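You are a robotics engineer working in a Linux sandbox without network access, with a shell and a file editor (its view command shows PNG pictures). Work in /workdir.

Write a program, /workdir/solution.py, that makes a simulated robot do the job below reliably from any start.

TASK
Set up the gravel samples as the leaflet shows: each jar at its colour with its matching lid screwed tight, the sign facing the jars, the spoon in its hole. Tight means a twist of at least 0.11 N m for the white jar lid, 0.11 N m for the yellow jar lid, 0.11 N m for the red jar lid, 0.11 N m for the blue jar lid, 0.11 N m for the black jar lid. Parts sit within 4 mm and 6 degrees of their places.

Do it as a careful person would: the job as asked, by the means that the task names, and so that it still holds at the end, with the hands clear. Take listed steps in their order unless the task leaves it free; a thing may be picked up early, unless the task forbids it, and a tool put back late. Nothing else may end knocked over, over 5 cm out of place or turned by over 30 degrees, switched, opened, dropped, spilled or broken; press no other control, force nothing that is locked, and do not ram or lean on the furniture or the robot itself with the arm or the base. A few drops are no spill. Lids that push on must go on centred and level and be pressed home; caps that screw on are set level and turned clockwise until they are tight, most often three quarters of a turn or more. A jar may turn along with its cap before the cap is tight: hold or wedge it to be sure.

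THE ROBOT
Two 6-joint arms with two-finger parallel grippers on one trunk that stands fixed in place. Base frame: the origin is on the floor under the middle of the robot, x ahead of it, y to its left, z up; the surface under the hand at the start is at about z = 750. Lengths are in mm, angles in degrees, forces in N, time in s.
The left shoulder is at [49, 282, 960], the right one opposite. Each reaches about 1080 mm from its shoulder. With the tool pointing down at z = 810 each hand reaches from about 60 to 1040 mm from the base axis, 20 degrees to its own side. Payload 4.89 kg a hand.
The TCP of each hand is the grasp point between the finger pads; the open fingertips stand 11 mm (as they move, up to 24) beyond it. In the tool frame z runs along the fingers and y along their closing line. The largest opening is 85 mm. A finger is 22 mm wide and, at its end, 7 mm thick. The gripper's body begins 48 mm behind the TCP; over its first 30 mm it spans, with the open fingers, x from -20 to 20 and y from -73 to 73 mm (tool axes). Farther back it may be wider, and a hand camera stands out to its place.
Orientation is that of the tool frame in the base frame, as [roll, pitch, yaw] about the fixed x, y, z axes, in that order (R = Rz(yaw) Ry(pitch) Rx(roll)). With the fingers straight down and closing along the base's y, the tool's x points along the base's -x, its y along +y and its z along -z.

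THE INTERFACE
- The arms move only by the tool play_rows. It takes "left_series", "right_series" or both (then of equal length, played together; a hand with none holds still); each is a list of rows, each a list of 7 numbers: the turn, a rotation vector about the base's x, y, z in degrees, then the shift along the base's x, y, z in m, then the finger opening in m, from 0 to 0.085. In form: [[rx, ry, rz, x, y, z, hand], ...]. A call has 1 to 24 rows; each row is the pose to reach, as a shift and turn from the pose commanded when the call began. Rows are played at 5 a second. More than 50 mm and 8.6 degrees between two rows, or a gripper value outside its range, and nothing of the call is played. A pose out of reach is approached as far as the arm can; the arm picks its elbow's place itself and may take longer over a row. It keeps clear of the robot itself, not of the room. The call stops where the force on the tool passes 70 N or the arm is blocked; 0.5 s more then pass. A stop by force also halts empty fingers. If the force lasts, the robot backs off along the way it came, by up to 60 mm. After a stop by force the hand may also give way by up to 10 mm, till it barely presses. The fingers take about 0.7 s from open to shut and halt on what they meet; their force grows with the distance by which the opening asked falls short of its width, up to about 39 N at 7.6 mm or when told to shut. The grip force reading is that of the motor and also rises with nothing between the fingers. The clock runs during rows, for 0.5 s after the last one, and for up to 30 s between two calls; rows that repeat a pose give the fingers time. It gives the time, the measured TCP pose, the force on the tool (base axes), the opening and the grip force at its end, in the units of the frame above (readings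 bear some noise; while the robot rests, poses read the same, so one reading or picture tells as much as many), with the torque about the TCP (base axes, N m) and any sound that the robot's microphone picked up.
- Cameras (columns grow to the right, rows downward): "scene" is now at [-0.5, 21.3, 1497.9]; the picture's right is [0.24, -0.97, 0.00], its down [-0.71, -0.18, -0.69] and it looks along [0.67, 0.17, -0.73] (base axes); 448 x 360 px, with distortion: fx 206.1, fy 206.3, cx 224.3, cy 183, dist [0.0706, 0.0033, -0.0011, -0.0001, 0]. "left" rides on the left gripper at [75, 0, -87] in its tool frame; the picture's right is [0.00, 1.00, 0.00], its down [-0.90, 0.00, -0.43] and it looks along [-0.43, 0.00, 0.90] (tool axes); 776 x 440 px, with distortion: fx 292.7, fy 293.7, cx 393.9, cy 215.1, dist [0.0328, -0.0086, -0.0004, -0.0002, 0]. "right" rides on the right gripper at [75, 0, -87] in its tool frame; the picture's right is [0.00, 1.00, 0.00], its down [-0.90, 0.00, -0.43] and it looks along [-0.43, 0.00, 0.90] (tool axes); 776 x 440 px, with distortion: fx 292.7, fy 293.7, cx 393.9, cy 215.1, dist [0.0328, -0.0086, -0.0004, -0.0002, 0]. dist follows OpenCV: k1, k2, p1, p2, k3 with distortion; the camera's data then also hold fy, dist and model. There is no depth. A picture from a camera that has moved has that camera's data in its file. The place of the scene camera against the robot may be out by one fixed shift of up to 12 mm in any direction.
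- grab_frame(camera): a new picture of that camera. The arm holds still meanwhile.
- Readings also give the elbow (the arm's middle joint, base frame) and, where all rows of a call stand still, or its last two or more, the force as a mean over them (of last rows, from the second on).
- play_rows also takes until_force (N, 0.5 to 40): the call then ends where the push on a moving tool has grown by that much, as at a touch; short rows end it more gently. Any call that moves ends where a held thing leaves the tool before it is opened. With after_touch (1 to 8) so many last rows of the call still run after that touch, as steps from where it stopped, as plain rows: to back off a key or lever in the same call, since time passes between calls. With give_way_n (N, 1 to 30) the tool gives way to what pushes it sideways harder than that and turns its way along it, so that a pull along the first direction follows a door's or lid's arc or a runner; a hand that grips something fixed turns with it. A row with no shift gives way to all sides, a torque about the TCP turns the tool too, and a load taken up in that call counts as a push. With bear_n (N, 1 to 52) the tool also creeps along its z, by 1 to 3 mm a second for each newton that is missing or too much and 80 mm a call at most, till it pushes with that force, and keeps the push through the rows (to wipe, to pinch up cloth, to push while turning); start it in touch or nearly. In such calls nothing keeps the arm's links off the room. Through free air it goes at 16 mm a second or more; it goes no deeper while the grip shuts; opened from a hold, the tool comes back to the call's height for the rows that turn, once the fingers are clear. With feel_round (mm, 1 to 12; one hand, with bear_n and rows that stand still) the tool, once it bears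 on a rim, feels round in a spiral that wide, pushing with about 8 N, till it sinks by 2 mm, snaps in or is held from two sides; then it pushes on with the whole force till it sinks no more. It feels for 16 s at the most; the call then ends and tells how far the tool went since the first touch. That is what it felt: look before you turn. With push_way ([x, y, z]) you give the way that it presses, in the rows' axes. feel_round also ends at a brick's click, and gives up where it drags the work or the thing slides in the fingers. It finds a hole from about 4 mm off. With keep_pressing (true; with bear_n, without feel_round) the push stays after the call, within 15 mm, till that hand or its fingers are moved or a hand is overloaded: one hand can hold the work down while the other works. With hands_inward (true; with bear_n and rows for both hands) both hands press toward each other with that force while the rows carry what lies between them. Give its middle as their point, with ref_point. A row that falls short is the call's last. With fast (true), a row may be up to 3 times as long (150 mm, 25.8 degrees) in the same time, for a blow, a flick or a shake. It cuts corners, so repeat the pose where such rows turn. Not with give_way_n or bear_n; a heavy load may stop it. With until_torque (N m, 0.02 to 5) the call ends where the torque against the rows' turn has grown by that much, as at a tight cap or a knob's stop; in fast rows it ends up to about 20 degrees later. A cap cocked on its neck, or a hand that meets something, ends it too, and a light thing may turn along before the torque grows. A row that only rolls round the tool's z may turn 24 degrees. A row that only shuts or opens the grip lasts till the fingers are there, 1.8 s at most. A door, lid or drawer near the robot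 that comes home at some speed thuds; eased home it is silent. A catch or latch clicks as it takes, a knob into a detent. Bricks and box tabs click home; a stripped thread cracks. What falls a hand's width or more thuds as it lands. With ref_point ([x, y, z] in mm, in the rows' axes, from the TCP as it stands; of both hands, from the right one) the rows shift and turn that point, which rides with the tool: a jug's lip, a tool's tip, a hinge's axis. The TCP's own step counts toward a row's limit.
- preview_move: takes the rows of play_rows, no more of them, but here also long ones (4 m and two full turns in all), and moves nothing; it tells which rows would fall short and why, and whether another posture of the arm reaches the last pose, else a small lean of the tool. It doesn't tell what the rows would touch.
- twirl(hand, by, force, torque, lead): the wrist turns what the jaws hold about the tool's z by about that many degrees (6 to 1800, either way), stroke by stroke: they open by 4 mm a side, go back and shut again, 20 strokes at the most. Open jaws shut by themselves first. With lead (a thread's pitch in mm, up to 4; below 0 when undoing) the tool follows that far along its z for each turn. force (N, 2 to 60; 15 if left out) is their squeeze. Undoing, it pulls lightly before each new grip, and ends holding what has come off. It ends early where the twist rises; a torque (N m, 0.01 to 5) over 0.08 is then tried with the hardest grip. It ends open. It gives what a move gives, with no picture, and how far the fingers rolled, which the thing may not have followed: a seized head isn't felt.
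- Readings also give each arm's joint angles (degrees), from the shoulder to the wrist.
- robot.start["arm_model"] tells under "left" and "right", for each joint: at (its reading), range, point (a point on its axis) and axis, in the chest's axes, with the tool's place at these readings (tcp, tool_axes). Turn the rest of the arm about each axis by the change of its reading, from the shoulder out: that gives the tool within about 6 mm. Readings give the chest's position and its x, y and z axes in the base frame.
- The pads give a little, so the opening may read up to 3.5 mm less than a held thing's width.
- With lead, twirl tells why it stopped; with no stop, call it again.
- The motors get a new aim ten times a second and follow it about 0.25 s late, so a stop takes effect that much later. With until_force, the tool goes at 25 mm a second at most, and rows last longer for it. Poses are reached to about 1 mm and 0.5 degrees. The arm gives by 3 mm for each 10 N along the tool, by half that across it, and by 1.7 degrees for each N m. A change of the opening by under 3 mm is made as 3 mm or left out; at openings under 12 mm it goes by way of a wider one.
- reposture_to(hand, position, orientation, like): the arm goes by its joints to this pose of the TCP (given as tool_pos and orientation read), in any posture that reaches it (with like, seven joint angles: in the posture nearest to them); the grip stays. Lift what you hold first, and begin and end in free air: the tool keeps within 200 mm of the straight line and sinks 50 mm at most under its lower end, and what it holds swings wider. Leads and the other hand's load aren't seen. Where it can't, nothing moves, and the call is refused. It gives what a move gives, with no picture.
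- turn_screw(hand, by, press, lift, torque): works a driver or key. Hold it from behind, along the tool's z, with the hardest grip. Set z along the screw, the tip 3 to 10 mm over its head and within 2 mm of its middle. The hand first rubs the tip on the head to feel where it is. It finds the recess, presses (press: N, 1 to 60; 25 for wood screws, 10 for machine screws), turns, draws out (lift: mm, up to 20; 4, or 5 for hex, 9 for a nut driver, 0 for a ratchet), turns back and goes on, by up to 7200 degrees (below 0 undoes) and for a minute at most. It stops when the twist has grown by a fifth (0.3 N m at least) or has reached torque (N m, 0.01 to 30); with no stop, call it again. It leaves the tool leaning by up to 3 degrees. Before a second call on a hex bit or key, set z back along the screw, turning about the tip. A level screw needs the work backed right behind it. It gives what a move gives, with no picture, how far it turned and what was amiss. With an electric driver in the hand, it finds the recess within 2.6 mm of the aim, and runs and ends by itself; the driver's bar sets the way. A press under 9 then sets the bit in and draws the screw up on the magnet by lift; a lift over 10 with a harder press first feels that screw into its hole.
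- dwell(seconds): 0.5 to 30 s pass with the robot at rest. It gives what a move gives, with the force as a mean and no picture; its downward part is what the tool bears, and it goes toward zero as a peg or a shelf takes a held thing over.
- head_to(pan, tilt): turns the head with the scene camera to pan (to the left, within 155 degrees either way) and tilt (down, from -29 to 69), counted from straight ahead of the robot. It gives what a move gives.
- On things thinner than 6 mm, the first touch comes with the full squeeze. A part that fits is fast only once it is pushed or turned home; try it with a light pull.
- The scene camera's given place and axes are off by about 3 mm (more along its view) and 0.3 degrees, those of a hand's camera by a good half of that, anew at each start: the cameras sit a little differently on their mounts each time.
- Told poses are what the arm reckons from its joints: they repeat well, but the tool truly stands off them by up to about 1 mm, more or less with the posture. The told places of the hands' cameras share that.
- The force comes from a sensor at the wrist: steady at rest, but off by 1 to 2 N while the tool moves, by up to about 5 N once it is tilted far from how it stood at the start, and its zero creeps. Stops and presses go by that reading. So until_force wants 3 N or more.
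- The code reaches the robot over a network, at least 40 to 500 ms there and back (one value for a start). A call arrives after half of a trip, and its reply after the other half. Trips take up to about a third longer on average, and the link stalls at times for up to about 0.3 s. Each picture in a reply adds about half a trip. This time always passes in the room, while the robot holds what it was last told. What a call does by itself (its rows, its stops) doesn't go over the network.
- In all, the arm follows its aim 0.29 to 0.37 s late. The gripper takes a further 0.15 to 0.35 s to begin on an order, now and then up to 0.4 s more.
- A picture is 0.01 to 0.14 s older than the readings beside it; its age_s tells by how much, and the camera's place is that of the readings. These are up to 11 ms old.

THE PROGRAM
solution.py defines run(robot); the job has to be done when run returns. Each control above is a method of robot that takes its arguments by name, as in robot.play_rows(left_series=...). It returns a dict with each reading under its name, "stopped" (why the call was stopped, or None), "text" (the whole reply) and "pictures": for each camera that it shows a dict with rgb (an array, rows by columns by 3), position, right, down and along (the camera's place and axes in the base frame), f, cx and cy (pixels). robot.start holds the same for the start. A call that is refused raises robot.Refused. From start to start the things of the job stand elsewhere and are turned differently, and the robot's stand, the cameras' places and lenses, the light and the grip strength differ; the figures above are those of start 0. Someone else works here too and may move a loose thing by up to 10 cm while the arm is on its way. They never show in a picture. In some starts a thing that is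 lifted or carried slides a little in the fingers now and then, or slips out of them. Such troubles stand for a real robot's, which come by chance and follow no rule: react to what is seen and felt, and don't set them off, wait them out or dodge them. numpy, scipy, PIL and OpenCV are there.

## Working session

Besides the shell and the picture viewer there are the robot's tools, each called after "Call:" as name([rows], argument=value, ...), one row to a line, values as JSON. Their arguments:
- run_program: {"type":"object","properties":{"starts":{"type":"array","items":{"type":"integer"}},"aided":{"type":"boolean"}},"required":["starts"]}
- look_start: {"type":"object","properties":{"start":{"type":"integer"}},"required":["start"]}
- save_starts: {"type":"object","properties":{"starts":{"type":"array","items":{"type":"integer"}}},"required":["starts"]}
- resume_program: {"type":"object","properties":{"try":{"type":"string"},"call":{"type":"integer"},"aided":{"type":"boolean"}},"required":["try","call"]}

Start 0 reads:
time: 0.0
left_tool_pos: [638.4, 239.7, 1084.7]
left_orientation: [-179.9, 0.1, 179.9]
left_force: [0.0, 0.0, 0.0]
left_moment: [0.0, 0.0, 0.0]
left_grip_width: 85.2
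left_finger_force: 0.0
left_joint angles: [4.5, 13.8, 0.0, 83.0, 96.9, 89.9, 4.4]
left_elbow: [159.8, 404.9, 1373.0]
right_tool_pos: [650.0, -269.1, 1035.5]
right_orientation: [-180.0, 0.1, -180.0]
right_force: [0.0, 0.0, 0.0]
right_moment: [0.0, 0.0, 0.0]
right_grip_width: 85.2
right_finger_force: 0.0
right_joint angles: [1.6, 15.4, 0.0, 88.2, 103.7, 90.0, 1.6]
right_elbow: [172.8, -410.1, 1370.2]
chest position: [-0.2, 0.1, 960.0]
chest axes: [[1.0, -0.0002, 0.0], [0.0002, 1.0, 0.0], [0.0, 0.0, 1.0]]
head pan, tilt: [14.0, 46.7]
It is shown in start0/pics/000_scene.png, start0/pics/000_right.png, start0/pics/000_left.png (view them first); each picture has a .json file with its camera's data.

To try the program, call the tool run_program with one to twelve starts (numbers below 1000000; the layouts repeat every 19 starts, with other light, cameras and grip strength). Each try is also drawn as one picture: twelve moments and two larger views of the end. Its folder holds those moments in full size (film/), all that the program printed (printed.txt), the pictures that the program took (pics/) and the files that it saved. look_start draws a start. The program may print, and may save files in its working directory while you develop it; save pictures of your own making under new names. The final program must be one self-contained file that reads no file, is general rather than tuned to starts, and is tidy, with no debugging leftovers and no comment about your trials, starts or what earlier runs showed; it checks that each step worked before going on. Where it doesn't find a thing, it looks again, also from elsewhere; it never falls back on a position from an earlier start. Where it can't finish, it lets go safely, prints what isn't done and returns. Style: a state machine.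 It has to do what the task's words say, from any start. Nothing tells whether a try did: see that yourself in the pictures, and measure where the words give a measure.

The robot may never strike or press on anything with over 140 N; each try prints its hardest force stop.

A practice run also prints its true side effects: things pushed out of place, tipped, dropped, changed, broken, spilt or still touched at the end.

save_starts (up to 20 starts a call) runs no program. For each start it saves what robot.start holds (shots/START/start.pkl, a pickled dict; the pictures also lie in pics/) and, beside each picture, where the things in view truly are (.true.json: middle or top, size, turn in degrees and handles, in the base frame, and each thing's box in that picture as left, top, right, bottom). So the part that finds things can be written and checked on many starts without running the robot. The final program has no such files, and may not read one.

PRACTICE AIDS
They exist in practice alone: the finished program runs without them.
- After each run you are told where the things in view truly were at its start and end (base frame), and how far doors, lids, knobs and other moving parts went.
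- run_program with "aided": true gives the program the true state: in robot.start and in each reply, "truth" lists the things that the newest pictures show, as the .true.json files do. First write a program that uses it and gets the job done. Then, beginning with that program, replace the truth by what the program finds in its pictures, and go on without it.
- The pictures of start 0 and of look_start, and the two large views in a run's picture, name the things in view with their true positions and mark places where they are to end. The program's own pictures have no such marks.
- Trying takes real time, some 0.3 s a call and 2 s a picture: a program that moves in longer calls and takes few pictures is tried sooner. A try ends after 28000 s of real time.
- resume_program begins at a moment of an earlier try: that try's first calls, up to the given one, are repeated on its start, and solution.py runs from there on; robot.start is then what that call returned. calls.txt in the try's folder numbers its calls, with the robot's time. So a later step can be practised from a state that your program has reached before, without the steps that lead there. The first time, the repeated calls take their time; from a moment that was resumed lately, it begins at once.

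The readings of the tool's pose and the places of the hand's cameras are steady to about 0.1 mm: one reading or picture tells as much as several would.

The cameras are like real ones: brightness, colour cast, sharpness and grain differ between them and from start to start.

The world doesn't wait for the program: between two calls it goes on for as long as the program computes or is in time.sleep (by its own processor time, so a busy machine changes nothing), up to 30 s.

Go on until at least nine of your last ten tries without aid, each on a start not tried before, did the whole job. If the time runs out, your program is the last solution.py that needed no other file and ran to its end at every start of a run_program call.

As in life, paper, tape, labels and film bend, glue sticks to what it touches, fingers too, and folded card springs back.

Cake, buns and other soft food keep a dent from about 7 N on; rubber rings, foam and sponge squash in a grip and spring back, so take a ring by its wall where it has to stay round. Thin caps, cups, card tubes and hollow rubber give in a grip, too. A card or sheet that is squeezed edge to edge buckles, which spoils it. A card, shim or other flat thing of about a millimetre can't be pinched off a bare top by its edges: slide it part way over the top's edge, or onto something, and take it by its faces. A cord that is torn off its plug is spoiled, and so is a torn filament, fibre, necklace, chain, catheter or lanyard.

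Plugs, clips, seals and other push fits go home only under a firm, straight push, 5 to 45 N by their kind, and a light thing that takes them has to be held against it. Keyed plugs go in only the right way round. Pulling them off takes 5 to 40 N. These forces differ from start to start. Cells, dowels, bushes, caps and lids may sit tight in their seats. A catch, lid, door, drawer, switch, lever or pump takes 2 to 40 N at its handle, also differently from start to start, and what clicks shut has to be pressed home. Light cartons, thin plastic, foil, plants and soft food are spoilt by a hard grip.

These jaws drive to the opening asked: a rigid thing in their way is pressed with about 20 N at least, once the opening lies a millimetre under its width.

```bash
cd /workdir; ls -laR . | head -50; for f in start0/pics/*.json; do echo $f; cat $f; echo; done; nproc; free -g; python3 -c "import cv2, scipy, numpy; print(cv2.__version__, scipy.__version__, numpy.__version__)"
```

```text
.:
total 16
drwxr-xr-x  4 agent agent 4096 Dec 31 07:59 .
drwxr-xr-x 22 root  root  4096 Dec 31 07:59 ..
drwxr-xr-x  2 agent agent 4096 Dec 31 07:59 pics
drwxr-xr-x  3 agent agent 4096 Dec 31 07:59 start0

./pics:
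total 8
drwxr-xr-x 2 agent agent 4096 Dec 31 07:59 .
drwxr-xr-x 4 agent agent 4096 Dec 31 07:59 ..

./start0:
total 12
drwxr-xr-x 3 agent agent 4096 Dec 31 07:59 .
drwxr-xr-x 4 agent agent 4096 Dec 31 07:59 ..
drwxr-xr-x 2 agent agent 4096 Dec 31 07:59 pics

./start0/pics:
total 1232
drwxr-xr-x 2 agent agent   4096 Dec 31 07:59 .
drwxr-xr-x 3 agent agent   4096 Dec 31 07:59 ..
-rw-r--r-- 1 agent agent    275 Jan  1  1970 000_left.json
-rw-r--r-- 1 agent agent 485909 Jan  1  1970 000_left.png
-rw-r--r-- 1 agent agent    274 Jan  1  1970 000_right.json
-rw-r--r-- 1 agent agent 501655 Jan  1  1970 000_right.png
-rw-r--r-- 1 agent agent    272 Jan  1  1970 000_scene.json
-rw-r--r-- 1 agent agent 248688 Jan  1  1970 000_scene.png
start0/pics/000_left.json
{"position": [563.7, 238.4, 1171.7], "right": [0.0016, 1.0, -0.0013], "down": [0.9022, -0.0009, 0.4313], "along": [0.4313, -0.0019, -0.9022], "f": 292.7, "cx": 393.9, "cy": 215.1, "fy": 293.7, "dist": [0.0328, -0.0086, -0.0004, -0.0002, 0], "model": "radial", "age_s": 0.052}
start0/pics/000_right.json
{"position": [573.5, -269.6, 1123.2], "right": [0.0001, 1.0, 0.0005], "down": [0.9025, -0.0003, 0.4307], "along": [0.4307, 0.0005, -0.9025], "f": 292.7, "cx": 393.9, "cy": 215.1, "fy": 293.7, "dist": [0.0328, -0.0086, -0.0004, -0.0002, 0], "model": "radial", "age_s": 0.047}
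start0/pics/000_scene.json
{"position": [-0.5, 21.3, 1497.9], "right": [0.2419, -0.9703, 0.0], "down": [-0.7066, -0.1762, -0.6853], "along": [0.665, 0.1658, -0.7282], "f": 206.1, "cx": 224.3, "cy": 183.0, "fy": 206.3, "dist": [0.0706, 0.0033, -0.0011, -0.0001, 0], "model": "radial", "age_s": 0.019}
2
               total        used        free      shared  buff/cache   available
Mem:               3           0           3           0           0           3
Swap:              0           0           0
4.12.0 1.16.1 2.3.5
```

View /workdir/start0/pics/000_scene.png

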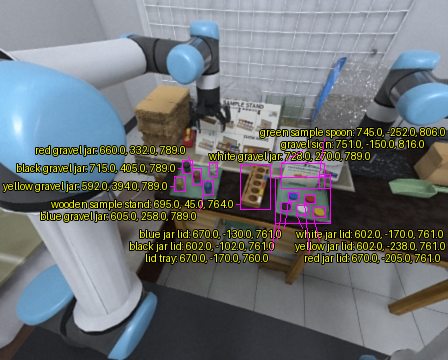

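View /workdir/start0/pics/000_right.png

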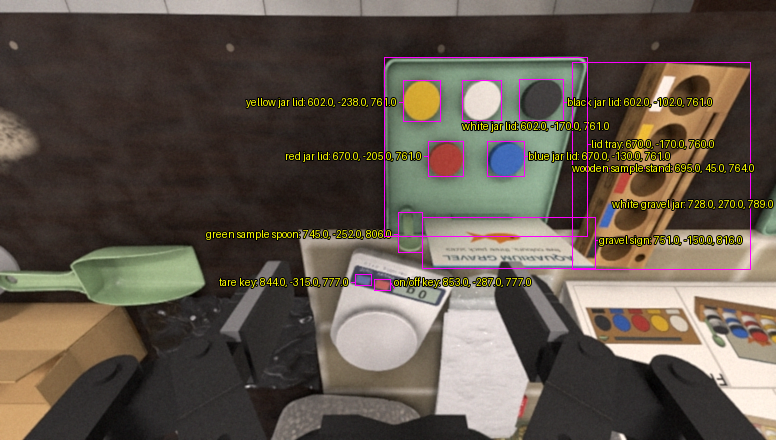

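View /workdir/start0/pics/000_left.png

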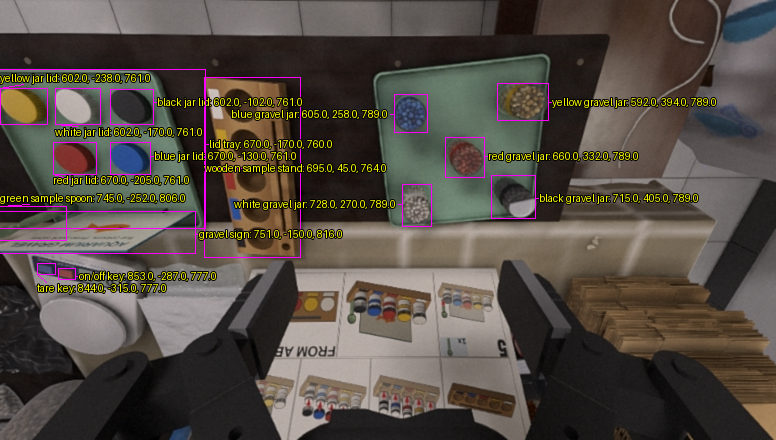

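Call:
save_starts(starts=[0,1,2,3,4,5,6,7,8,9,10,11,12,13,14,15,16,17,18])

```text
shots/0: start.pkl, pics/000_scene.true.json, pics/000_right.true.json, pics/000_left.true.json
shots/1: start.pkl, pics/000_scene.true.json, pics/000_right.true.json, pics/000_left.true.json
shots/2: start.pkl, pics/000_scene.true.json, pics/000_right.true.json, pics/000_left.true.json
shots/3: start.pkl, pics/000_scene.true.json, pics/000_right.true.json, pics/000_left.true.json
shots/4: start.pkl, pics/000_scene.true.json, pics/000_right.true.json, pics/000_left.true.json
shots/5: start.pkl, pics/000_scene.true.json, pics/000_right.true.json, pics/000_left.true.json
shots/6: start.pkl, pics/000_scene.true.json, pics/000_right.true.json, pics/000_left.true.json
shots/7: start.pkl, pics/000_scene.true.json, pics/000_right.true.json, pics/000_left.true.json
shots/8: start.pkl, pics/000_scene.true.json, pics/000_right.true.json, pics/000_left.true.json
shots/9: start.pkl, pics/000_scene.true.json, pics/000_right.true.json, pics/000_left.true.json
shots/10: start.pkl, pics/000_scene.true.json, pics/000_right.true.json, pics/000_left.true.json
shots/11: start.pkl, pics/000_scene.true.json, pics/000_right.true.json, pics/000_left.true.json
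shots/12: start.pkl, pics/000_scene.true.json, pics/000_right.true.json, pics/000_left.true.json
shots/13: start.pkl, pics/000_scene.true.json, pics/000_right.true.json, pics/000_left.true.json
shots/14: start.pkl, pics/000_scene.true.json, pics/000_right.true.json, pics/000_left.true.json
shots/15: start.pkl, pics/000_scene.true.json, pics/000_right.true.json, pics/000_left.true.json
shots/16: start.pkl, pics/000_scene.true.json, pics/000_right.true.json, pics/000_left.true.json
shots/17: start.pkl, pics/000_scene.true.json, pics/000_right.true.json, pics/000_left.true.json
shots/18: start.pkl, pics/000_scene.true.json, pics/000_right.true.json, pics/000_left.true.json
```

Call:
look_start(start=1)

```text
time: 0.0
left_tool_pos: [594.9, 191.6, 1043.8]
left_orientation: [-180.0, 0.0, -180.0]
left_force: [0.0, 0.0, 0.0]
left_moment: [0.0, 0.0, 0.0]
left_grip_width: 85.2
left_finger_force: 0.1
left_joint angles: [9.8, 11.5, 0.0, 91.9, 103.4, 90.0, 9.8]
left_elbow: [142.0, 399.0, 1376.0]
right_tool_pos: [533.1, -299.3, 1022.1]
right_orientation: [-180.0, 0.0, 179.9]
right_force: [0.0, 0.0, 0.0]
right_moment: [0.0, 0.0, 0.0]
right_grip_width: 85.2
right_finger_force: 0.0
right_joint angles: [-1.6, -0.4, 0.0, 108.4, 107.9, 90.0, -1.5]
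right_elbow: [56.9, -412.9, 1385.0]
chest position: [0.0, -0.1, 960.1]
chest axes: [[1.0, 0.0, 0.0], [0.0, 1.0, 0.0], [0.0, 0.0, 1.0]]
head pan, tilt: [-1.0, 37.1]
pictures: runs/002_start1/pics/000_scene.png, runs/002_start1/pics/000_right.png, runs/002_start1/pics/000_left.png
```

```bash
cd /workdir; ls -R shots/0 runs; cat shots/0/pics/000_scene.true.json; echo; cat shots/0/pics/000_right.true.json; python3 -c "
import pickle
d=pickle.load(open('shots/0/start.pkl','rb'))
for k,v in d.items():
    if k!='pictures': print(k, v)
print({k:{a:(b if a!='rgb' else b.shape) for a,b in v.items()} for k,v in d['pictures'].items()})
"
```

```text
runs:
002_start1

runs/002_start1:
pics

runs/002_start1/pics:
000_left.json
000_left.png
000_right.json
000_right.png
000_scene.json
000_scene.png

shots/0:
pics
start.pkl

shots/0/pics:
000_left.json
000_left.png
000_left.true.json
000_right.json
000_right.png
000_right.true.json
000_scene.json
000_scene.png
000_scene.true.json
{"time_s": 0.0, "things": [{"name": "wooden sample stand", "centre": [695.0, 45.0, 764.0], "size": [250.0, 88.0, 28.0], "yaw": -4.0, "tilt": 0, "foot_top_z": [750.0, 778.0], "box": [240, 164, 270, 209]}, {"name": "white gravel jar", "centre": [728.0, 270.0, 789.0], "size": [38.0, 38.0, 70.0], "yaw": -85.0, "tilt": 0, "foot_top_z": [754.0, 824.0], "box": [209, 162, 217, 176]}, {"name": "yellow gravel jar", "centre": [592.0, 394.0, 789.0], "size": [38.0, 38.0, 70.0], "yaw": -85.0, "tilt": 0, "foot_top_z": [754.0, 824.0], "box": [174, 176, 185, 191]}, {"name": "red gravel jar", "centre": [660.0, 332.0, 789.0], "size": [38.0, 38.0, 70.0], "yaw": -85.0, "tilt": 0, "foot_top_z": [754.0, 824.0], "box": [192, 168, 201, 184]}, {"name": "blue gravel jar", "centre": [605.0, 258.0, 789.0], "size": [38.0, 38.0, 70.0], "yaw":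 -85.0, "tilt": 0, "foot_top_z": [754.0, 824.0], "box": [203, 180, 213, 194]}, {"name": "black gravel jar", "centre": [715.0, 405.0, 789.0], "size": [38.0, 38.0, 70.0], "yaw": -85.0, "tilt": 0, "foot_top_z": [754.0, 824.0], "box": [182, 160, 192, 173]}, {"name": "gravel sign", "centre": [751.0, -150.0, 816.0], "size": [160.0, 3.0, 125.0], "yaw": -90.0, "tilt": 3, "foot_top_z": [754.0, 879.0], "box": [281, 163, 324, 188]}, {"name": "green sample spoon", "centre": [745.0, -252.0, 806.0], "size": [27.0, 12.0, 103.0], "yaw": -90.0, "tilt": 0, "foot_top_z": [754.0, 857.0], "box": [319, 174, 330, 188]}, {"name": "white jar lid", "centre": [602.0, -170.0, 761.0], "size": [41.0, 41.0, 14.0], "yaw": -90.0, "tilt": 0, "foot_top_z": [754.0, 767.0], "box": [296, 205, 308, 214]}, {"name": "yellow jar lid", "centre": [602.0, -238.0, 761.0], "size": [41.0, 41.0, 14.0], "yaw": -90.0, "tilt": 0, "foot_top_z": [754.0, 767.0], "box": [313, 207, 325, 217]}, {"name": "red jar lid", "centre": [670.0, -205.0, 761.0], "size": [41.0, 41.0, 14.0], "yaw": -90.0, "tilt": 0, "foot_top_z": [754.0, 767.0], "box": [304, 195, 315, 203]}, {"name": "blue jar lid", "centre": [670.0, -130.0, 761.0], "size": [41.0, 41.0, 14.0], "yaw": -90.0, "tilt": 0, "foot_top_z": [754.0, 767.0], "box": [288, 192, 298, 200]}, {"name": "black jar lid", "centre": [602.0, -102.0, 761.0], "size": [41.0, 41.0, 14.0], "yaw": -90.0, "tilt": 0, "foot_top_z": [754.0, 767.0], "box": [281, 202, 291, 210]}, {"name": "lid tray", "centre": [670.0, -170.0, 760.0], "size": [220.0, 220.0, 20.0], "yaw": -90.0, "tilt": 0, "foot_top_z": [750.0, 770.0], "box": [275, 177, 330, 223]}, {"name": "tare key", "centre": [844.0, -315.0, 777.0], "handles": [[844.0, -315.0, 779.0]], "moves": "slides", "axis": [0.0, 0.0, -1.0], "now": -0.0, "shut_open":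 [0.0, 2.0]}, {"name": "on/off key", "centre": [853.0, -287.0, 777.0], "handles": [[853.0, -287.0, 779.0]], "moves": "slides", "axis": [0.0, 0.0, -1.0], "now": -0.0, "shut_open": [0.0, 2.0]}]}
{"time_s": 0.0, "things": [{"name": "wooden sample stand", "centre": [695.0, 45.0, 764.0], "size": [250.0, 88.0, 28.0], "yaw": -4.0, "tilt": 0, "foot_top_z": [750.0, 778.0], "box": [572, 62, 750, 269]}, {"name": "white gravel jar", "centre": [728.0, 270.0, 789.0], "size": [38.0, 38.0, 70.0], "yaw": -85.0, "tilt": 0, "foot_top_z": [754.0, 824.0], "box": [787, 196, 794, 213]}, {"name": "yellow gravel jar", "centre": [592.0, 394.0, 789.0], "size": [38.0, 38.0, 70.0], "yaw": -85.0, "tilt": 0, "foot_top_z": [754.0, 824.0]}, {"name": "red gravel jar", "centre": [660.0, 332.0, 789.0], "size": [38.0, 38.0, 70.0], "yaw": -85.0, "tilt": 0, "foot_top_z": [754.0, 824.0]}, {"name": "blue gravel jar", "centre": [605.0, 258.0, 789.0], "size": [38.0, 38.0, 70.0], "yaw": -85.0, "tilt": 0, "foot_top_z": [754.0, 824.0]}, {"name": "black gravel jar", "centre": [715.0, 405.0, 789.0], "size": [38.0, 38.0, 70.0], "yaw": -85.0, "tilt": 0, "foot_top_z": [754.0, 824.0]}, {"name": "gravel sign", "centre": [751.0, -150.0, 816.0], "size": [160.0, 3.0, 125.0], "yaw": -90.0, "tilt": 3, "foot_top_z": [754.0, 879.0], "box": [422, 217, 595, 268]}, {"name": "green sample spoon", "centre": [745.0, -252.0, 806.0], "size": [27.0, 12.0, 103.0], "yaw": -90.0, "tilt": 0, "foot_top_z": [754.0, 857.0], "box": [398, 212, 422, 252]}, {"name": "white jar lid", "centre": [602.0, -170.0, 761.0], "size": [41.0, 41.0, 14.0], "yaw": -90.0, "tilt": 0, "foot_top_z": [754.0, 767.0], "box": [462, 80, 501, 120]}, {"name": "yellow jar lid", "centre": [602.0, -238.0, 761.0], "size": [41.0, 41.0, 14.0], "yaw": -90.0, "tilt": 0, "foot_top_z":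 [754.0, 767.0], "box": [403, 80, 440, 121]}, {"name": "red jar lid", "centre": [670.0, -205.0, 761.0], "size": [41.0, 41.0, 14.0], "yaw": -90.0, "tilt": 0, "foot_top_z": [754.0, 767.0], "box": [428, 141, 463, 176]}, {"name": "blue jar lid", "centre": [670.0, -130.0, 761.0], "size": [41.0, 41.0, 14.0], "yaw": -90.0, "tilt": 0, "foot_top_z": [754.0, 767.0], "box": [487, 141, 524, 176]}, {"name": "black jar lid", "centre": [602.0, -102.0, 761.0], "size": [41.0, 41.0, 14.0], "yaw": -90.0, "tilt": 0, "foot_top_z": [754.0, 767.0], "box": [519, 79, 563, 120]}, {"name": "lid tray", "centre": [670.0, -170.0, 760.0], "size": [220.0, 220.0, 20.0], "yaw": -90.0, "tilt": 0, "foot_top_z": [750.0, 770.0], "box": [384, 57, 587, 236]}, {"name": "tare key", "centre": [844.0, -315.0, 777.0], "handles": [[844.0, -315.0, 779.0]], "moves": "slides", "axis": [0.0, 0.0, -1.0], "now": -0.0, "shut_open": [0.0, 2.0], "box": [355, 274, 371, 285]}, {"name": "on/off key", "centre": [853.0, -287.0, 777.0], "handles": [[853.0, -287.0, 779.0]], "moves": "slides", "axis": [0.0, 0.0, -1.0], "now": -0.0, "shut_open": [0.0, 2.0], "box": [374, 279, 390, 290]}]}stopped None
text time: 0.0
left_tool_pos: [638.4, 239.7, 1084.7]
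left_orientation: [-179.9, 0.1, 179.9]
left_force: [0.0, 0.0, 0.0]
left_moment: [0.0, 0.0, 0.0]
left_grip_width: 85.2
left_finger_force: 0.0
left_joint angles: [4.5, 13.8, 0.0, 83.0, 96.9, 89.9, 4.4]
left_elbow: [159.8, 404.9, 1373.0]
right_tool_pos: [650.0, -269.1, 1035.5]
right_orientation: [-180.0, 0.1, -180.0]
right_force: [0.0, 0.0, 0.0]
right_moment: [0.0, 0.0, 0.0]
right_grip_width: 85.2
right_finger_force: 0.0
right_joint angles: [1.6, 15.4, 0.0, 88.2, 103.7, 90.0, 1.6]
right_elbow: [172.8, -410.1, 1370.2]
chest position: [-0.2, 0.1, 960.0]
chest axes: [[1.0, -0.0002, 0.0], [0.0002, 1.0, 0.0], [0.0, 0.0, 1.0]]
head pan, tilt: [14.0, 46.7]
time 0.0
left_tool_pos [638.4, 239.7, 1084.7]
left_orientation [-179.9, 0.1, 179.9]
left_force [0.0, 0.0, 0.0]
left_moment [0.0, 0.0, 0.0]
left_grip_width 85.2
left_finger_force 0.0
left_joint angles [4.5, 13.8, 0.0, 83.0, 96.9, 89.9, 4.4]
left_elbow [159.8, 404.9, 1373.0]
right_tool_pos [650.0, -269.1, 1035.5]
right_orientation [-180.0, 0.1, -180.0]
right_force [0.0, 0.0, 0.0]
right_moment [0.0, 0.0, 0.0]
right_grip_width 85.2
right_finger_force 0.0
right_joint angles [1.6, 15.4, 0.0, 88.2, 103.7, 90.0, 1.6]
right_elbow [172.8, -410.1, 1370.2]
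chest position [-0.2, 0.1, 960.0]
chest axes [[1.0, -0.0002, 0.0], [0.0002, 1.0, 0.0], [0.0, 0.0, 1.0]]
head pan, tilt [14.0, 46.7]
arm_model {'left': {'at': [4.49, 13.76, 0.0, 83.0, 96.87, 89.93, 4.4], 'range': [[-170.0, 170.0], [-95.0, 112.0], [0.0, 0.0], [2.0, 164.0], [-66.0, 273.0], [-170.0, 170.0], [-175.0, 175.0]], 'point': [[60.0, 420.0, 0.0], [49.2, 282.4, 0.0], [49.2, 282.4, 0.0], [160.2, 405.1, 412.8], [548.3, 374.6, 366.6], [538.4, 248.0, 366.6], [638.2, 240.0, 266.8]], 'axis': [[0.0, 0.0, -1.0], [0.0783, 0.9969, 0.0], [0.0, 0.0, 0.0], [0.0783, 0.9969, 0.0], [-0.0783, -0.9969, 0.0], [0.9969, -0.0783, 0.0018], [-0.0017, 0.0014, 1.0]], 'slides': [False, False, False, False, False, False, False], 'tcp': [638.5, 239.8, 124.8], 'tool_axes': [[-1.0, 0.0017, -0.0017], [0.0017, 1.0, -0.0014], [0.0017, -0.0014, -1.0]]}, 'right': {'at': [1.62, 15.4, 0.0, 88.25, 103.71, 89.96, 1.63], 'range': [[-170.0, 170.0], [-95.0, 112.0], [0.0, 0.0], [2.0, 164.0], [-66.0, 273.0], [-170.0, 170.0], [-175.0, 175.0]], 'point': [[60.0, -420.0, 0.0], [56.1, -282.1, 0.0], [56.1, -282.1, 0.0], [172.6, -409.8, 409.7], [553.4, -399.0, 317.3], [549.8, -272.1, 317.3], [649.9, -269.2, 217.4]], 'axis': [[0.0, 0.0, 1.0], [-0.0283, 0.9996, 0.0], [0.0, 0.0, 0.0], [-0.0283, 0.9996, 0.0], [0.0283, -0.9996, 0.0], [-0.9996, -0.0283, -0.0012], [0.0012, 0.0008, -1.0]], 'slides': [False, False, False, False, False, False, False], 'tcp': [650.0, -269.1, 75.4], 'tool_axes': [[-1.0, 0.0002, -0.0012], [0.0002, 1.0, 0.0008], [0.0012, 0.0008, -1.0]]}}
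{'scene': {'position': array([-5.0000e-01,  2.1300e+01,  1.4979e+03]), 'right': array([ 0.2419, -0.9703,  0.    ]), 'down': array([-0.7066, -0.1762, -0.6853]), 'along': array([ 0.665 ,  0.1658, -0.7282]), 'f': 206.1, 'cx': 224.3, 'cy': 183.0, 'fy': 206.3, 'dist': array([ 0.0706,  0.0033, -0.0011, -0.0001,  0.    ]), 'model': 'radial', 'age_s': 0.019, 'rgb': (360, 448, 3)}, 'right': {'position': array([ 573.5, -269.6, 1123.2]), 'right': array([1.e-04, 1.e+00, 5.e-04]), 'down': array([ 9.025e-01, -3.000e-04,  4.307e-01]), 'along': array([ 4.307e-01,  5.000e-04, -9.025e-01]), 'f': 292.7, 'cx': 393.9, 'cy': 215.1, 'fy': 293.7, 'dist': array([ 0.0328, -0.0086, -0.0004, -0.0002,  0.    ]), 'model': 'radial', 'age_s': 0.047, 'rgb': (440, 776, 3)}, 'left': {'position': array([ 563.7,  238.4, 1171.7]), 'right': array([ 0.0016,  1.    , -0.0013]), 'down': array([ 9.022e-01, -9.000e-04,  4.313e-01]), 'along': array([ 0.4313, -0.0019, -0.9022]), 'f': 292.7, 'cx': 393.9, 'cy': 215.1, 'fy': 293.7, 'dist': array([ 0.0328, -0.0086, -0.0004, -0.0002,  0.    ]), 'model': 'radial', 'age_s': 0.052, 'rgb': (440, 776, 3)}}
```

View /workdir/runs/002_start1/pics/000_scene.png

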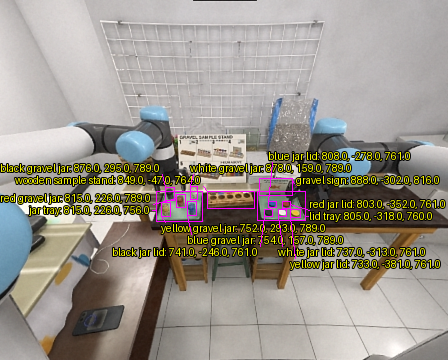

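View /workdir/runs/002_start1/pics/000_right.png

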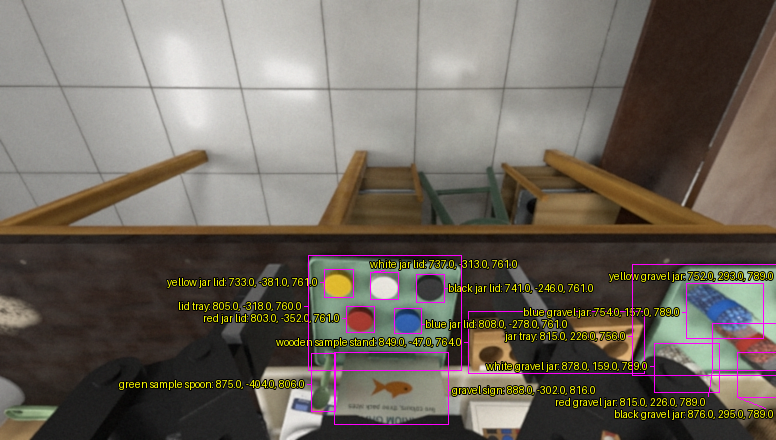

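View /workdir/runs/002_start1/pics/000_left.png

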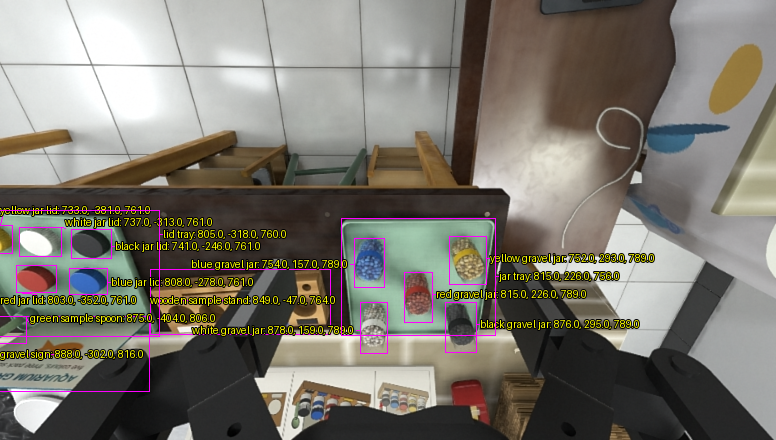

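```bash
cd /workdir; cat > tab.py <<'E'
import json,pickle,sys
for s in range(19):
    T={}
    for c in ['scene','left','right']:
        for t in json.load(open(f'shots/{s}/pics/000_{c}.true.json'))['things']: T[t['name']]=t
    d=pickle.load(open(f'shots/{s}/start.pkl','rb'))
    print('==',s,d['left_tool_pos'],d['right_tool_pos'],d['head pan, tilt'], d['chest position'])
    o=[]
    for n,t in T.items():
        if 'key' in n: continue
        n=n.replace(' gravel','').replace('wooden sample ','').replace('green sample ','').replace('jar lid','lid')
        o.append(f"{n} {[int(x) for x in t['centre']]}"+(f" y{t['yaw']:.0f} t{t['tilt']} {[int(x) for x in t['size']]}" if n in('stand','spoon','gravel sign','lid tray','jar tray','white jar','white lid') else ''))
    print('; '.join(o))
E
python3 tab.py
python3 - <<'E'
from PIL import Image
import pickle
for c,(w,h),n in [('scene',(448,360),4)]:
    im=Image.new('RGB',(w*n,h*5))
    for s in range(19):
        d=pickle.load(open(f'/workdir/shots/{s}/start.pkl','rb'))
        im.paste(Image.fromarray(d['pictures'][c]['rgb']),((s%n)*w,(s//n)*h))
    im.save(f'/workdir/pics/all_{c}.png')
E
```

```text
== 0 [638.4, 239.7, 1084.7] [650.0, -269.1, 1035.5] [14.0, 46.7] [-0.2, 0.1, 960.0]
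stand [695, 45, 764] y-4 t0 [250, 88, 28]; white jar [728, 270, 789] y-85 t0 [38, 38, 70]; yellow jar [592, 394, 789]; red jar [660, 332, 789]; blue jar [605, 258, 789]; black jar [715, 405, 789]; gravel sign [751, -150, 816] y-90 t3 [160, 3, 125]; spoon [745, -252, 806] y-90 t0 [27, 12, 103]; white lid [602, -170, 761] y-90 t0 [41, 41, 14]; yellow lid [602, -238, 761]; red lid [670, -205, 761]; blue lid [670, -130, 761]; black lid [602, -102, 761]; lid tray [670, -170, 760] y-90 t0 [220, 220, 20]
== 1 [594.9, 191.6, 1043.8] [533.1, -299.3, 1022.1] [-1.0, 37.1] [0.0, -0.1, 960.1]
stand [849, -47, 764] y94 t0 [250, 88, 28]; white jar [878, 159, 789] y-89 t0 [38, 38, 70]; yellow jar [752, 293, 789]; red jar [815, 226, 789]; blue jar [754, 157, 789]; black jar [876, 295, 789]; gravel sign [888, -302, 816] y-93 t3 [160, 3, 125]; spoon [875, -404, 806] y-93 t0 [27, 12, 103]; white lid [737, -313, 761] y-93 t0 [41, 41, 14]; yellow lid [733, -381, 761]; red lid [803, -352, 761]; blue lid [808, -278, 761]; black lid [741, -246, 761]; jar tray [815, 226, 756] y-89 t0 [220, 220, 12]; lid tray [805, -318, 760] y-93 t0 [220, 220, 20]
== 2 [552.6, 92.1, 1061.0] [628.9, -412.3, 1019.4] [-8.8, 36.2] [0.0, -0.0, 960.1]
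stand [781, -3, 764] y180 t0 [250, 88, 28]; white jar [839, 151, 789] y-94 t0 [38, 38, 70]; yellow jar [723, 295, 789]; red jar [781, 223, 789]; blue jar [715, 159, 789]; black jar [847, 287, 789]; gravel sign [833, -277, 816] y-89 t3 [160, 3, 125]; spoon [829, -379, 806] y-89 t0 [27, 12, 103]; white lid [684, -301, 761] y-89 t0 [41, 41, 14]; yellow lid [686, -369, 761]; red lid [753, -334, 761]; blue lid [751, -259, 761]; black lid [683, -233, 761]; lid tray [752, -299, 760] y-89 t0 [220, 220, 20]; jar tray [781, 223, 756] y-94 t0 [220, 220, 12]
== 3 [627.4, 218.0, 1013.8] [586.3, -394.7, 1078.4] [1.3, 42.7] [-0.1, -0.0, 960.0]
stand [895, -13, 764] y111 t0 [250, 88, 28]; white jar [882, 202, 789] y-90 t0 [38, 38, 70]; yellow jar [758, 338, 789]; red jar [820, 270, 789]; blue jar [758, 202, 789]; black jar [882, 338, 789]; gravel sign [889, -260, 816] y-93 t3 [160, 3, 125]; spoon [877, -362, 806] y-93 t0 [27, 12, 103]; white lid [738, -273, 761] y-93 t0 [41, 41, 14]; yellow lid [735, -340, 761]; red lid [805, -311, 761]; blue lid [808, -236, 761]; black lid [742, -205, 761]; jar tray [820, 270, 756] y-90 t0 [220, 220, 12]; lid tray [806, -276, 760] y-93 t0 [220, 220, 20]
== 4 [604.5, 259.5, 1001.5] [595.5, -195.7, 1060.3] [7.8, 41.6] [0.0, 0.1, 959.8]
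stand [887, 109, 764] y120 t0 [250, 88, 28]; white jar [969, 341, 789] y-95 t0 [38, 38, 70]; yellow jar [857, 487, 789]; red jar [913, 414, 789]; blue jar [845, 352, 789]; black jar [981, 476, 789]; gravel sign [946, -135, 816] y-89 t3 [160, 3, 125]; spoon [941, -238, 806] y-89 t0 [27, 12, 103]; white lid [797, -157, 761] y-89 t0 [41, 41, 14]; yellow lid [798, -225, 761]; red lid [866, -191, 761]; blue lid [865, -116, 761]; black lid [796, -89, 761]; lid tray [865, -156, 760] y-89 t0 [220, 220, 20]; jar tray [913, 414, 756] y-95 t0 [220, 220, 12]
== 5 [546.7, 125.4, 1065.0] [643.8, -450.5, 1082.6] [0.1, 42.9] [-0.1, -0.1, 960.0]
stand [782, -16, 764] y153 t0 [250, 88, 28]; white jar [815, 192, 789] y-90 t0 [38, 38, 70]; yellow jar [692, 328, 789]; red jar [754, 260, 789]; blue jar [691, 192, 789]; black jar [816, 328, 789]; gravel sign [846, -267, 816] y-90 t3 [160, 3, 125]; spoon [839, -369, 806] y-90 t0 [27, 12, 103]; white lid [696, -286, 761] y-90 t0 [41, 41, 14]; yellow lid [696, -354, 761]; red lid [764, -321, 761]; blue lid [764, -246, 761]; black lid [697, -218, 761]; lid tray [764, -286, 760] y-90 t0 [220, 220, 20]; jar tray [754, 260, 756] y-90 t0 [220, 220, 12]
== 6 [607.1, 188.9, 1101.1] [631.0, -425.6, 1073.1] [-1.7, 42.2] [-0.0, -0.1, 960.0]
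stand [800, -27, 764] y-137 t0 [250, 88, 28]; white jar [838, 177, 789] y-97 t0 [38, 38, 70]; yellow jar [731, 327, 789]; red jar [784, 252, 789]; blue jar [714, 192, 789]; black jar [854, 312, 789]; gravel sign [851, -250, 816] y-90 t3 [160, 3, 125]; spoon [845, -352, 806] y-90 t0 [27, 12, 103]; white lid [702, -270, 761] y-90 t0 [41, 41, 14]; yellow lid [702, -338, 761]; red lid [770, -305, 761]; blue lid [770, -230, 761]; black lid [702, -202, 761]; lid tray [770, -270, 760] y-90 t0 [220, 220, 20]; jar tray [784, 252, 756] y-97 t0 [220, 220, 12]
== 7 [690.8, 305.6, 1057.4] [544.5, -132.6, 1017.0] [4.9, 37.2] [-0.0, 0.0, 960.2]
stand [776, 114, 764] y29 t0 [250, 88, 28]; white jar [834, 319, 789] y-101 t0 [38, 38, 70]; yellow jar [737, 476, 789]; red jar [786, 398, 789]; blue jar [712, 342, 789]; black jar [859, 453, 789]; gravel sign [851, -100, 816] y-90 t3 [160, 3, 125]; spoon [845, -202, 806] y-90 t0 [27, 12, 103]; white lid [702, -120, 761] y-90 t0 [41, 41, 14]; yellow lid [702, -188, 761]; red lid [770, -155, 761]; blue lid [770, -80, 761]; black lid [702, -52, 761]; jar tray [786, 398, 756] y-101 t0 [220, 220, 12]; lid tray [770, -120, 760] y-90 t0 [220, 220, 20]; gravel sample leaflet [1060, 255, 883]
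== 8 [548.5, 236.8, 1026.8] [687.2, -265.2, 999.2] [8.5, 42.4] [0.0, 0.1, 959.9]
stand [788, 151, 764] y-68 t0 [250, 88, 28]; white jar [832, 350, 789] y-88 t0 [38, 38, 70]; yellow jar [704, 483, 789]; red jar [768, 417, 789]; blue jar [708, 347, 789]; black jar [828, 486, 789]; gravel sign [844, -103, 816] y-92 t3 [160, 3, 125]; spoon [834, -205, 806] y-92 t0 [27, 12, 103]; white lid [694, -117, 761] y-92 t0 [41, 41, 14]; yellow lid [691, -185, 761]; red lid [760, -155, 761]; blue lid [763, -80, 761]; black lid [696, -49, 761]; lid tray [762, -120, 760] y-92 t0 [220, 220, 20]
== 9 [675.4, 360.6, 1006.9] [692.6, -336.3, 1060.8] [7.8, 42.4] [-0.1, -0.1, 960.0]
stand [874, 100, 764] y-133 t0 [250, 88, 28]; white jar [929, 305, 789] y-85 t0 [38, 38, 70]; yellow jar [794, 430, 789]; red jar [861, 368, 789]; blue jar [805, 295, 789]; black jar [917, 441, 789]; gravel sign [901, -150, 816] y-90 t3 [160, 3, 125]; spoon [895, -252, 806] y-90 t0 [27, 12, 103]; white lid [752, -170, 761] y-90 t0 [41, 41, 14]; yellow lid [752, -238, 761]; red lid [820, -205, 761]; blue lid [820, -130, 761]; black lid [752, -102, 761]; jar tray [861, 368, 756] y-85 t0 [220, 220, 12]; lid tray [820, -170, 760] y-90 t0 [220, 220, 20]
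== 10 [541.2, 143.2, 1041.0] [649.0, -270.4, 1055.3] [-1.8, 31.2] [-0.0, -0.0, 960.1]
stand [833, 39, 764] y159 t0 [250, 88, 28]; white jar [928, 244, 789] y-92 t0 [38, 38, 70]; yellow jar [808, 384, 789]; red jar [868, 314, 789]; blue jar [804, 248, 789]; black jar [932, 380, 789]; gravel sign [895, -204, 816] y-93 t3 [160, 3, 125]; spoon [884, -305, 806] y-93 t0 [27, 12, 103]; white lid [745, -216, 761] y-93 t0 [41, 41, 14]; yellow lid [742, -284, 761]; red lid [811, -255, 761]; blue lid [815, -180, 761]; black lid [749, -148, 761]; lid tray [813, -220, 760] y-93 t0 [220, 220, 20]
== 11 [618.2, 230.2, 1069.0] [620.4, -268.1, 1045.3] [4.5, 38.5] [0.1, 0.1, 959.9]
stand [849, 40, 764] y-2 t0 [250, 88, 28]; white jar [902, 233, 789] y-83 t0 [38, 38, 70]; yellow jar [763, 353, 789]; red jar [832, 293, 789]; blue jar [779, 218, 789]; black jar [886, 368, 789]; gravel sign [889, -158, 816] y-91 t3 [160, 3, 125]; spoon [880, -260, 806] y-91 t0 [27, 12, 103]; white lid [739, -175, 761] y-91 t0 [41, 41, 14]; yellow lid [738, -243, 761]; red lid [806, -211, 761]; blue lid [808, -136, 761]; black lid [740, -107, 761]; lid tray [807, -176, 760] y-91 t0 [220, 220, 20]; jar tray [832, 293, 756] y-83 t0 [220, 220, 12]
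== 12 [529.0, 185.6, 1075.9] [519.9, -340.9, 1049.1] [-5.8, 43.3] [-0.1, -0.1, 959.9]
stand [799, 6, 764] y-25 t0 [250, 88, 28]; white jar [836, 167, 789] y-88 t0 [38, 38, 70]; yellow jar [707, 299, 789]; red jar [771, 233, 789]; blue jar [712, 163, 789]; black jar [831, 303, 789]; gravel sign [831, -262, 816] y-88 t3 [160, 3, 125]; spoon [829, -364, 806] y-88 t0 [27, 12, 103]; white lid [682, -288, 761] y-88 t0 [41, 41, 14]; yellow lid [685, -356, 761]; red lid [752, -320, 761]; blue lid [749, -246, 761]; black lid [679, -220, 761]; lid tray [750, -286, 760] y-88 t0 [220, 220, 20]; jar tray [771, 233, 756] y-88 t0 [220, 220, 12]
== 13 [611.3, 313.1, 995.7] [691.8, -311.1, 1050.5] [8.6, 33.8] [0.1, -0.0, 959.9]
stand [842, 118, 764] y149 t0 [250, 88, 28]; white jar [877, 297, 789] y-93 t0 [38, 38, 70]; yellow jar [762, 440, 789]; red jar [819, 369, 789]; blue jar [753, 305, 789]; black jar [885, 433, 789]; gravel sign [895, -120, 816] y-92 t3 [160, 3, 125]; spoon [884, -221, 806] y-92 t0 [27, 12, 103]; white lid [745, -133, 761] y-92 t0 [41, 41, 14]; yellow lid [742, -201, 761]; red lid [811, -171, 761]; blue lid [814, -96, 761]; black lid [748, -66, 761]; jar tray [819, 369, 756] y-93 t0 [220, 220, 12]; lid tray [813, -136, 760] y-92 t0 [220, 220, 20]
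== 14 [561.7, 354.2, 1075.1] [580.6, -250.5, 1081.3] [10.0, 35.5] [0.1, -0.2, 960.1]
stand [845, 151, 764] y16 t0 [250, 88, 28]; white jar [858, 355, 789] y-90 t0 [38, 38, 70]; yellow jar [733, 490, 789]; red jar [796, 422, 789]; blue jar [734, 354, 789]; black jar [857, 491, 789]; gravel sign [901, -100, 816] y-90 t3 [160, 3, 125]; spoon [895, -202, 806] y-90 t0 [27, 12, 103]; white lid [752, -120, 761] y-90 t0 [41, 41, 14]; yellow lid [752, -188, 761]; red lid [820, -155, 761]; blue lid [820, -80, 761]; black lid [752, -52, 761]; jar tray [796, 422, 756] y-90 t0 [220, 220, 12]; lid tray [820, -120, 760] y-90 t0 [220, 220, 20]
== 15 [634.8, 250.3, 1031.2] [715.4, -321.3, 1005.0] [0.8, 44.7] [-0.0, 0.0, 960.0]
stand [754, 26, 764] y2 t0 [250, 88, 28]; white jar [777, 203, 789] y-98 t0 [38, 38, 70]; yellow jar [672, 354, 789]; red jar [724, 279, 789]; blue jar [654, 219, 789]; black jar [795, 338, 789]; gravel sign [785, -185, 816] y-93 t3 [160, 3, 125]; spoon [772, -286, 806] y-93 t0 [27, 12, 103]; white lid [634, -196, 761] y-93 t0 [41, 41, 14]; yellow lid [630, -264, 761]; red lid [700, -235, 761]; blue lid [705, -160, 761]; black lid [639, -128, 761]; lid tray [702, -200, 760] y-93 t0 [220, 220, 20]; jar tray [724, 279, 756] y-98 t0 [220, 220, 12]
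== 16 [521.0, 206.6, 1089.9] [586.2, -264.5, 1068.7] [3.7, 46.4] [-0.0, 0.1, 959.8]
stand [785, 71, 764] y91 t0 [250, 88, 28]; white jar [771, 260, 789] y-88 t0 [38, 38, 70]; yellow jar [643, 392, 789]; red jar [707, 326, 789]; blue jar [647, 256, 789]; black jar [767, 396, 789]; gravel sign [736, -213, 816] y-90 t3 [160, 3, 125]; spoon [730, -315, 806] y-90 t0 [27, 12, 103]; white lid [586, -233, 761] y-90 t0 [41, 41, 14]; yellow lid [586, -301, 761]; red lid [654, -268, 761]; blue lid [654, -193, 761]; black lid [586, -165, 761]; lid tray [654, -233, 760] y-90 t0 [220, 220, 20]
== 17 [641.3, 82.9, 1017.9] [596.6, -375.4, 1071.6] [-5.4, 43.4] [0.0, 0.2, 960.1]
stand [758, -58, 764] y143 t0 [250, 88, 28]; white jar [780, 145, 789] y-95 t0 [38, 38, 70]; yellow jar [667, 291, 789]; red jar [724, 218, 789]; blue jar [656, 155, 789]; black jar [791, 280, 789]; gravel sign [782, -321, 816] y-89 t3 [160, 3, 125]; spoon [778, -423, 806] y-89 t0 [27, 12, 103]; white lid [633, -344, 761] y-89 t0 [41, 41, 14]; yellow lid [634, -412, 761]; red lid [702, -378, 761]; blue lid [701, -303, 761]; black lid [632, -276, 761]; jar tray [724, 218, 756] y-95 t0 [220, 220, 12]; lid tray [701, -343, 760] y-89 t0 [220, 220, 20]; gravel sample leaflet [1010, 55, 883]
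== 18 [534.1, 170.5, 1014.1] [638.2, -439.6, 1005.8] [-4.7, 44.5] [-0.1, -0.0, 959.9]
stand [881, -67, 764] y-80 t0 [250, 88, 28]; white jar [822, 147, 789] y-87 t0 [38, 38, 70]; yellow jar [691, 276, 789]; red jar [756, 211, 789]; blue jar [698, 141, 789]; black jar [815, 282, 789]; gravel sign [836, -306, 816] y-91 t3 [160, 3, 125]; spoon [829, -408, 806] y-91 t0 [27, 12, 103]; white lid [687, -325, 761] y-91 t0 [41, 41, 14]; yellow lid [686, -393, 761]; red lid [754, -361, 761]; blue lid [755, -286, 761]; black lid [687, -257, 761]; lid tray [755, -326, 760] y-91 t0 [220, 220, 20]; jar tray [756, 211, 756] y-87 t0 [220, 220, 12]
```

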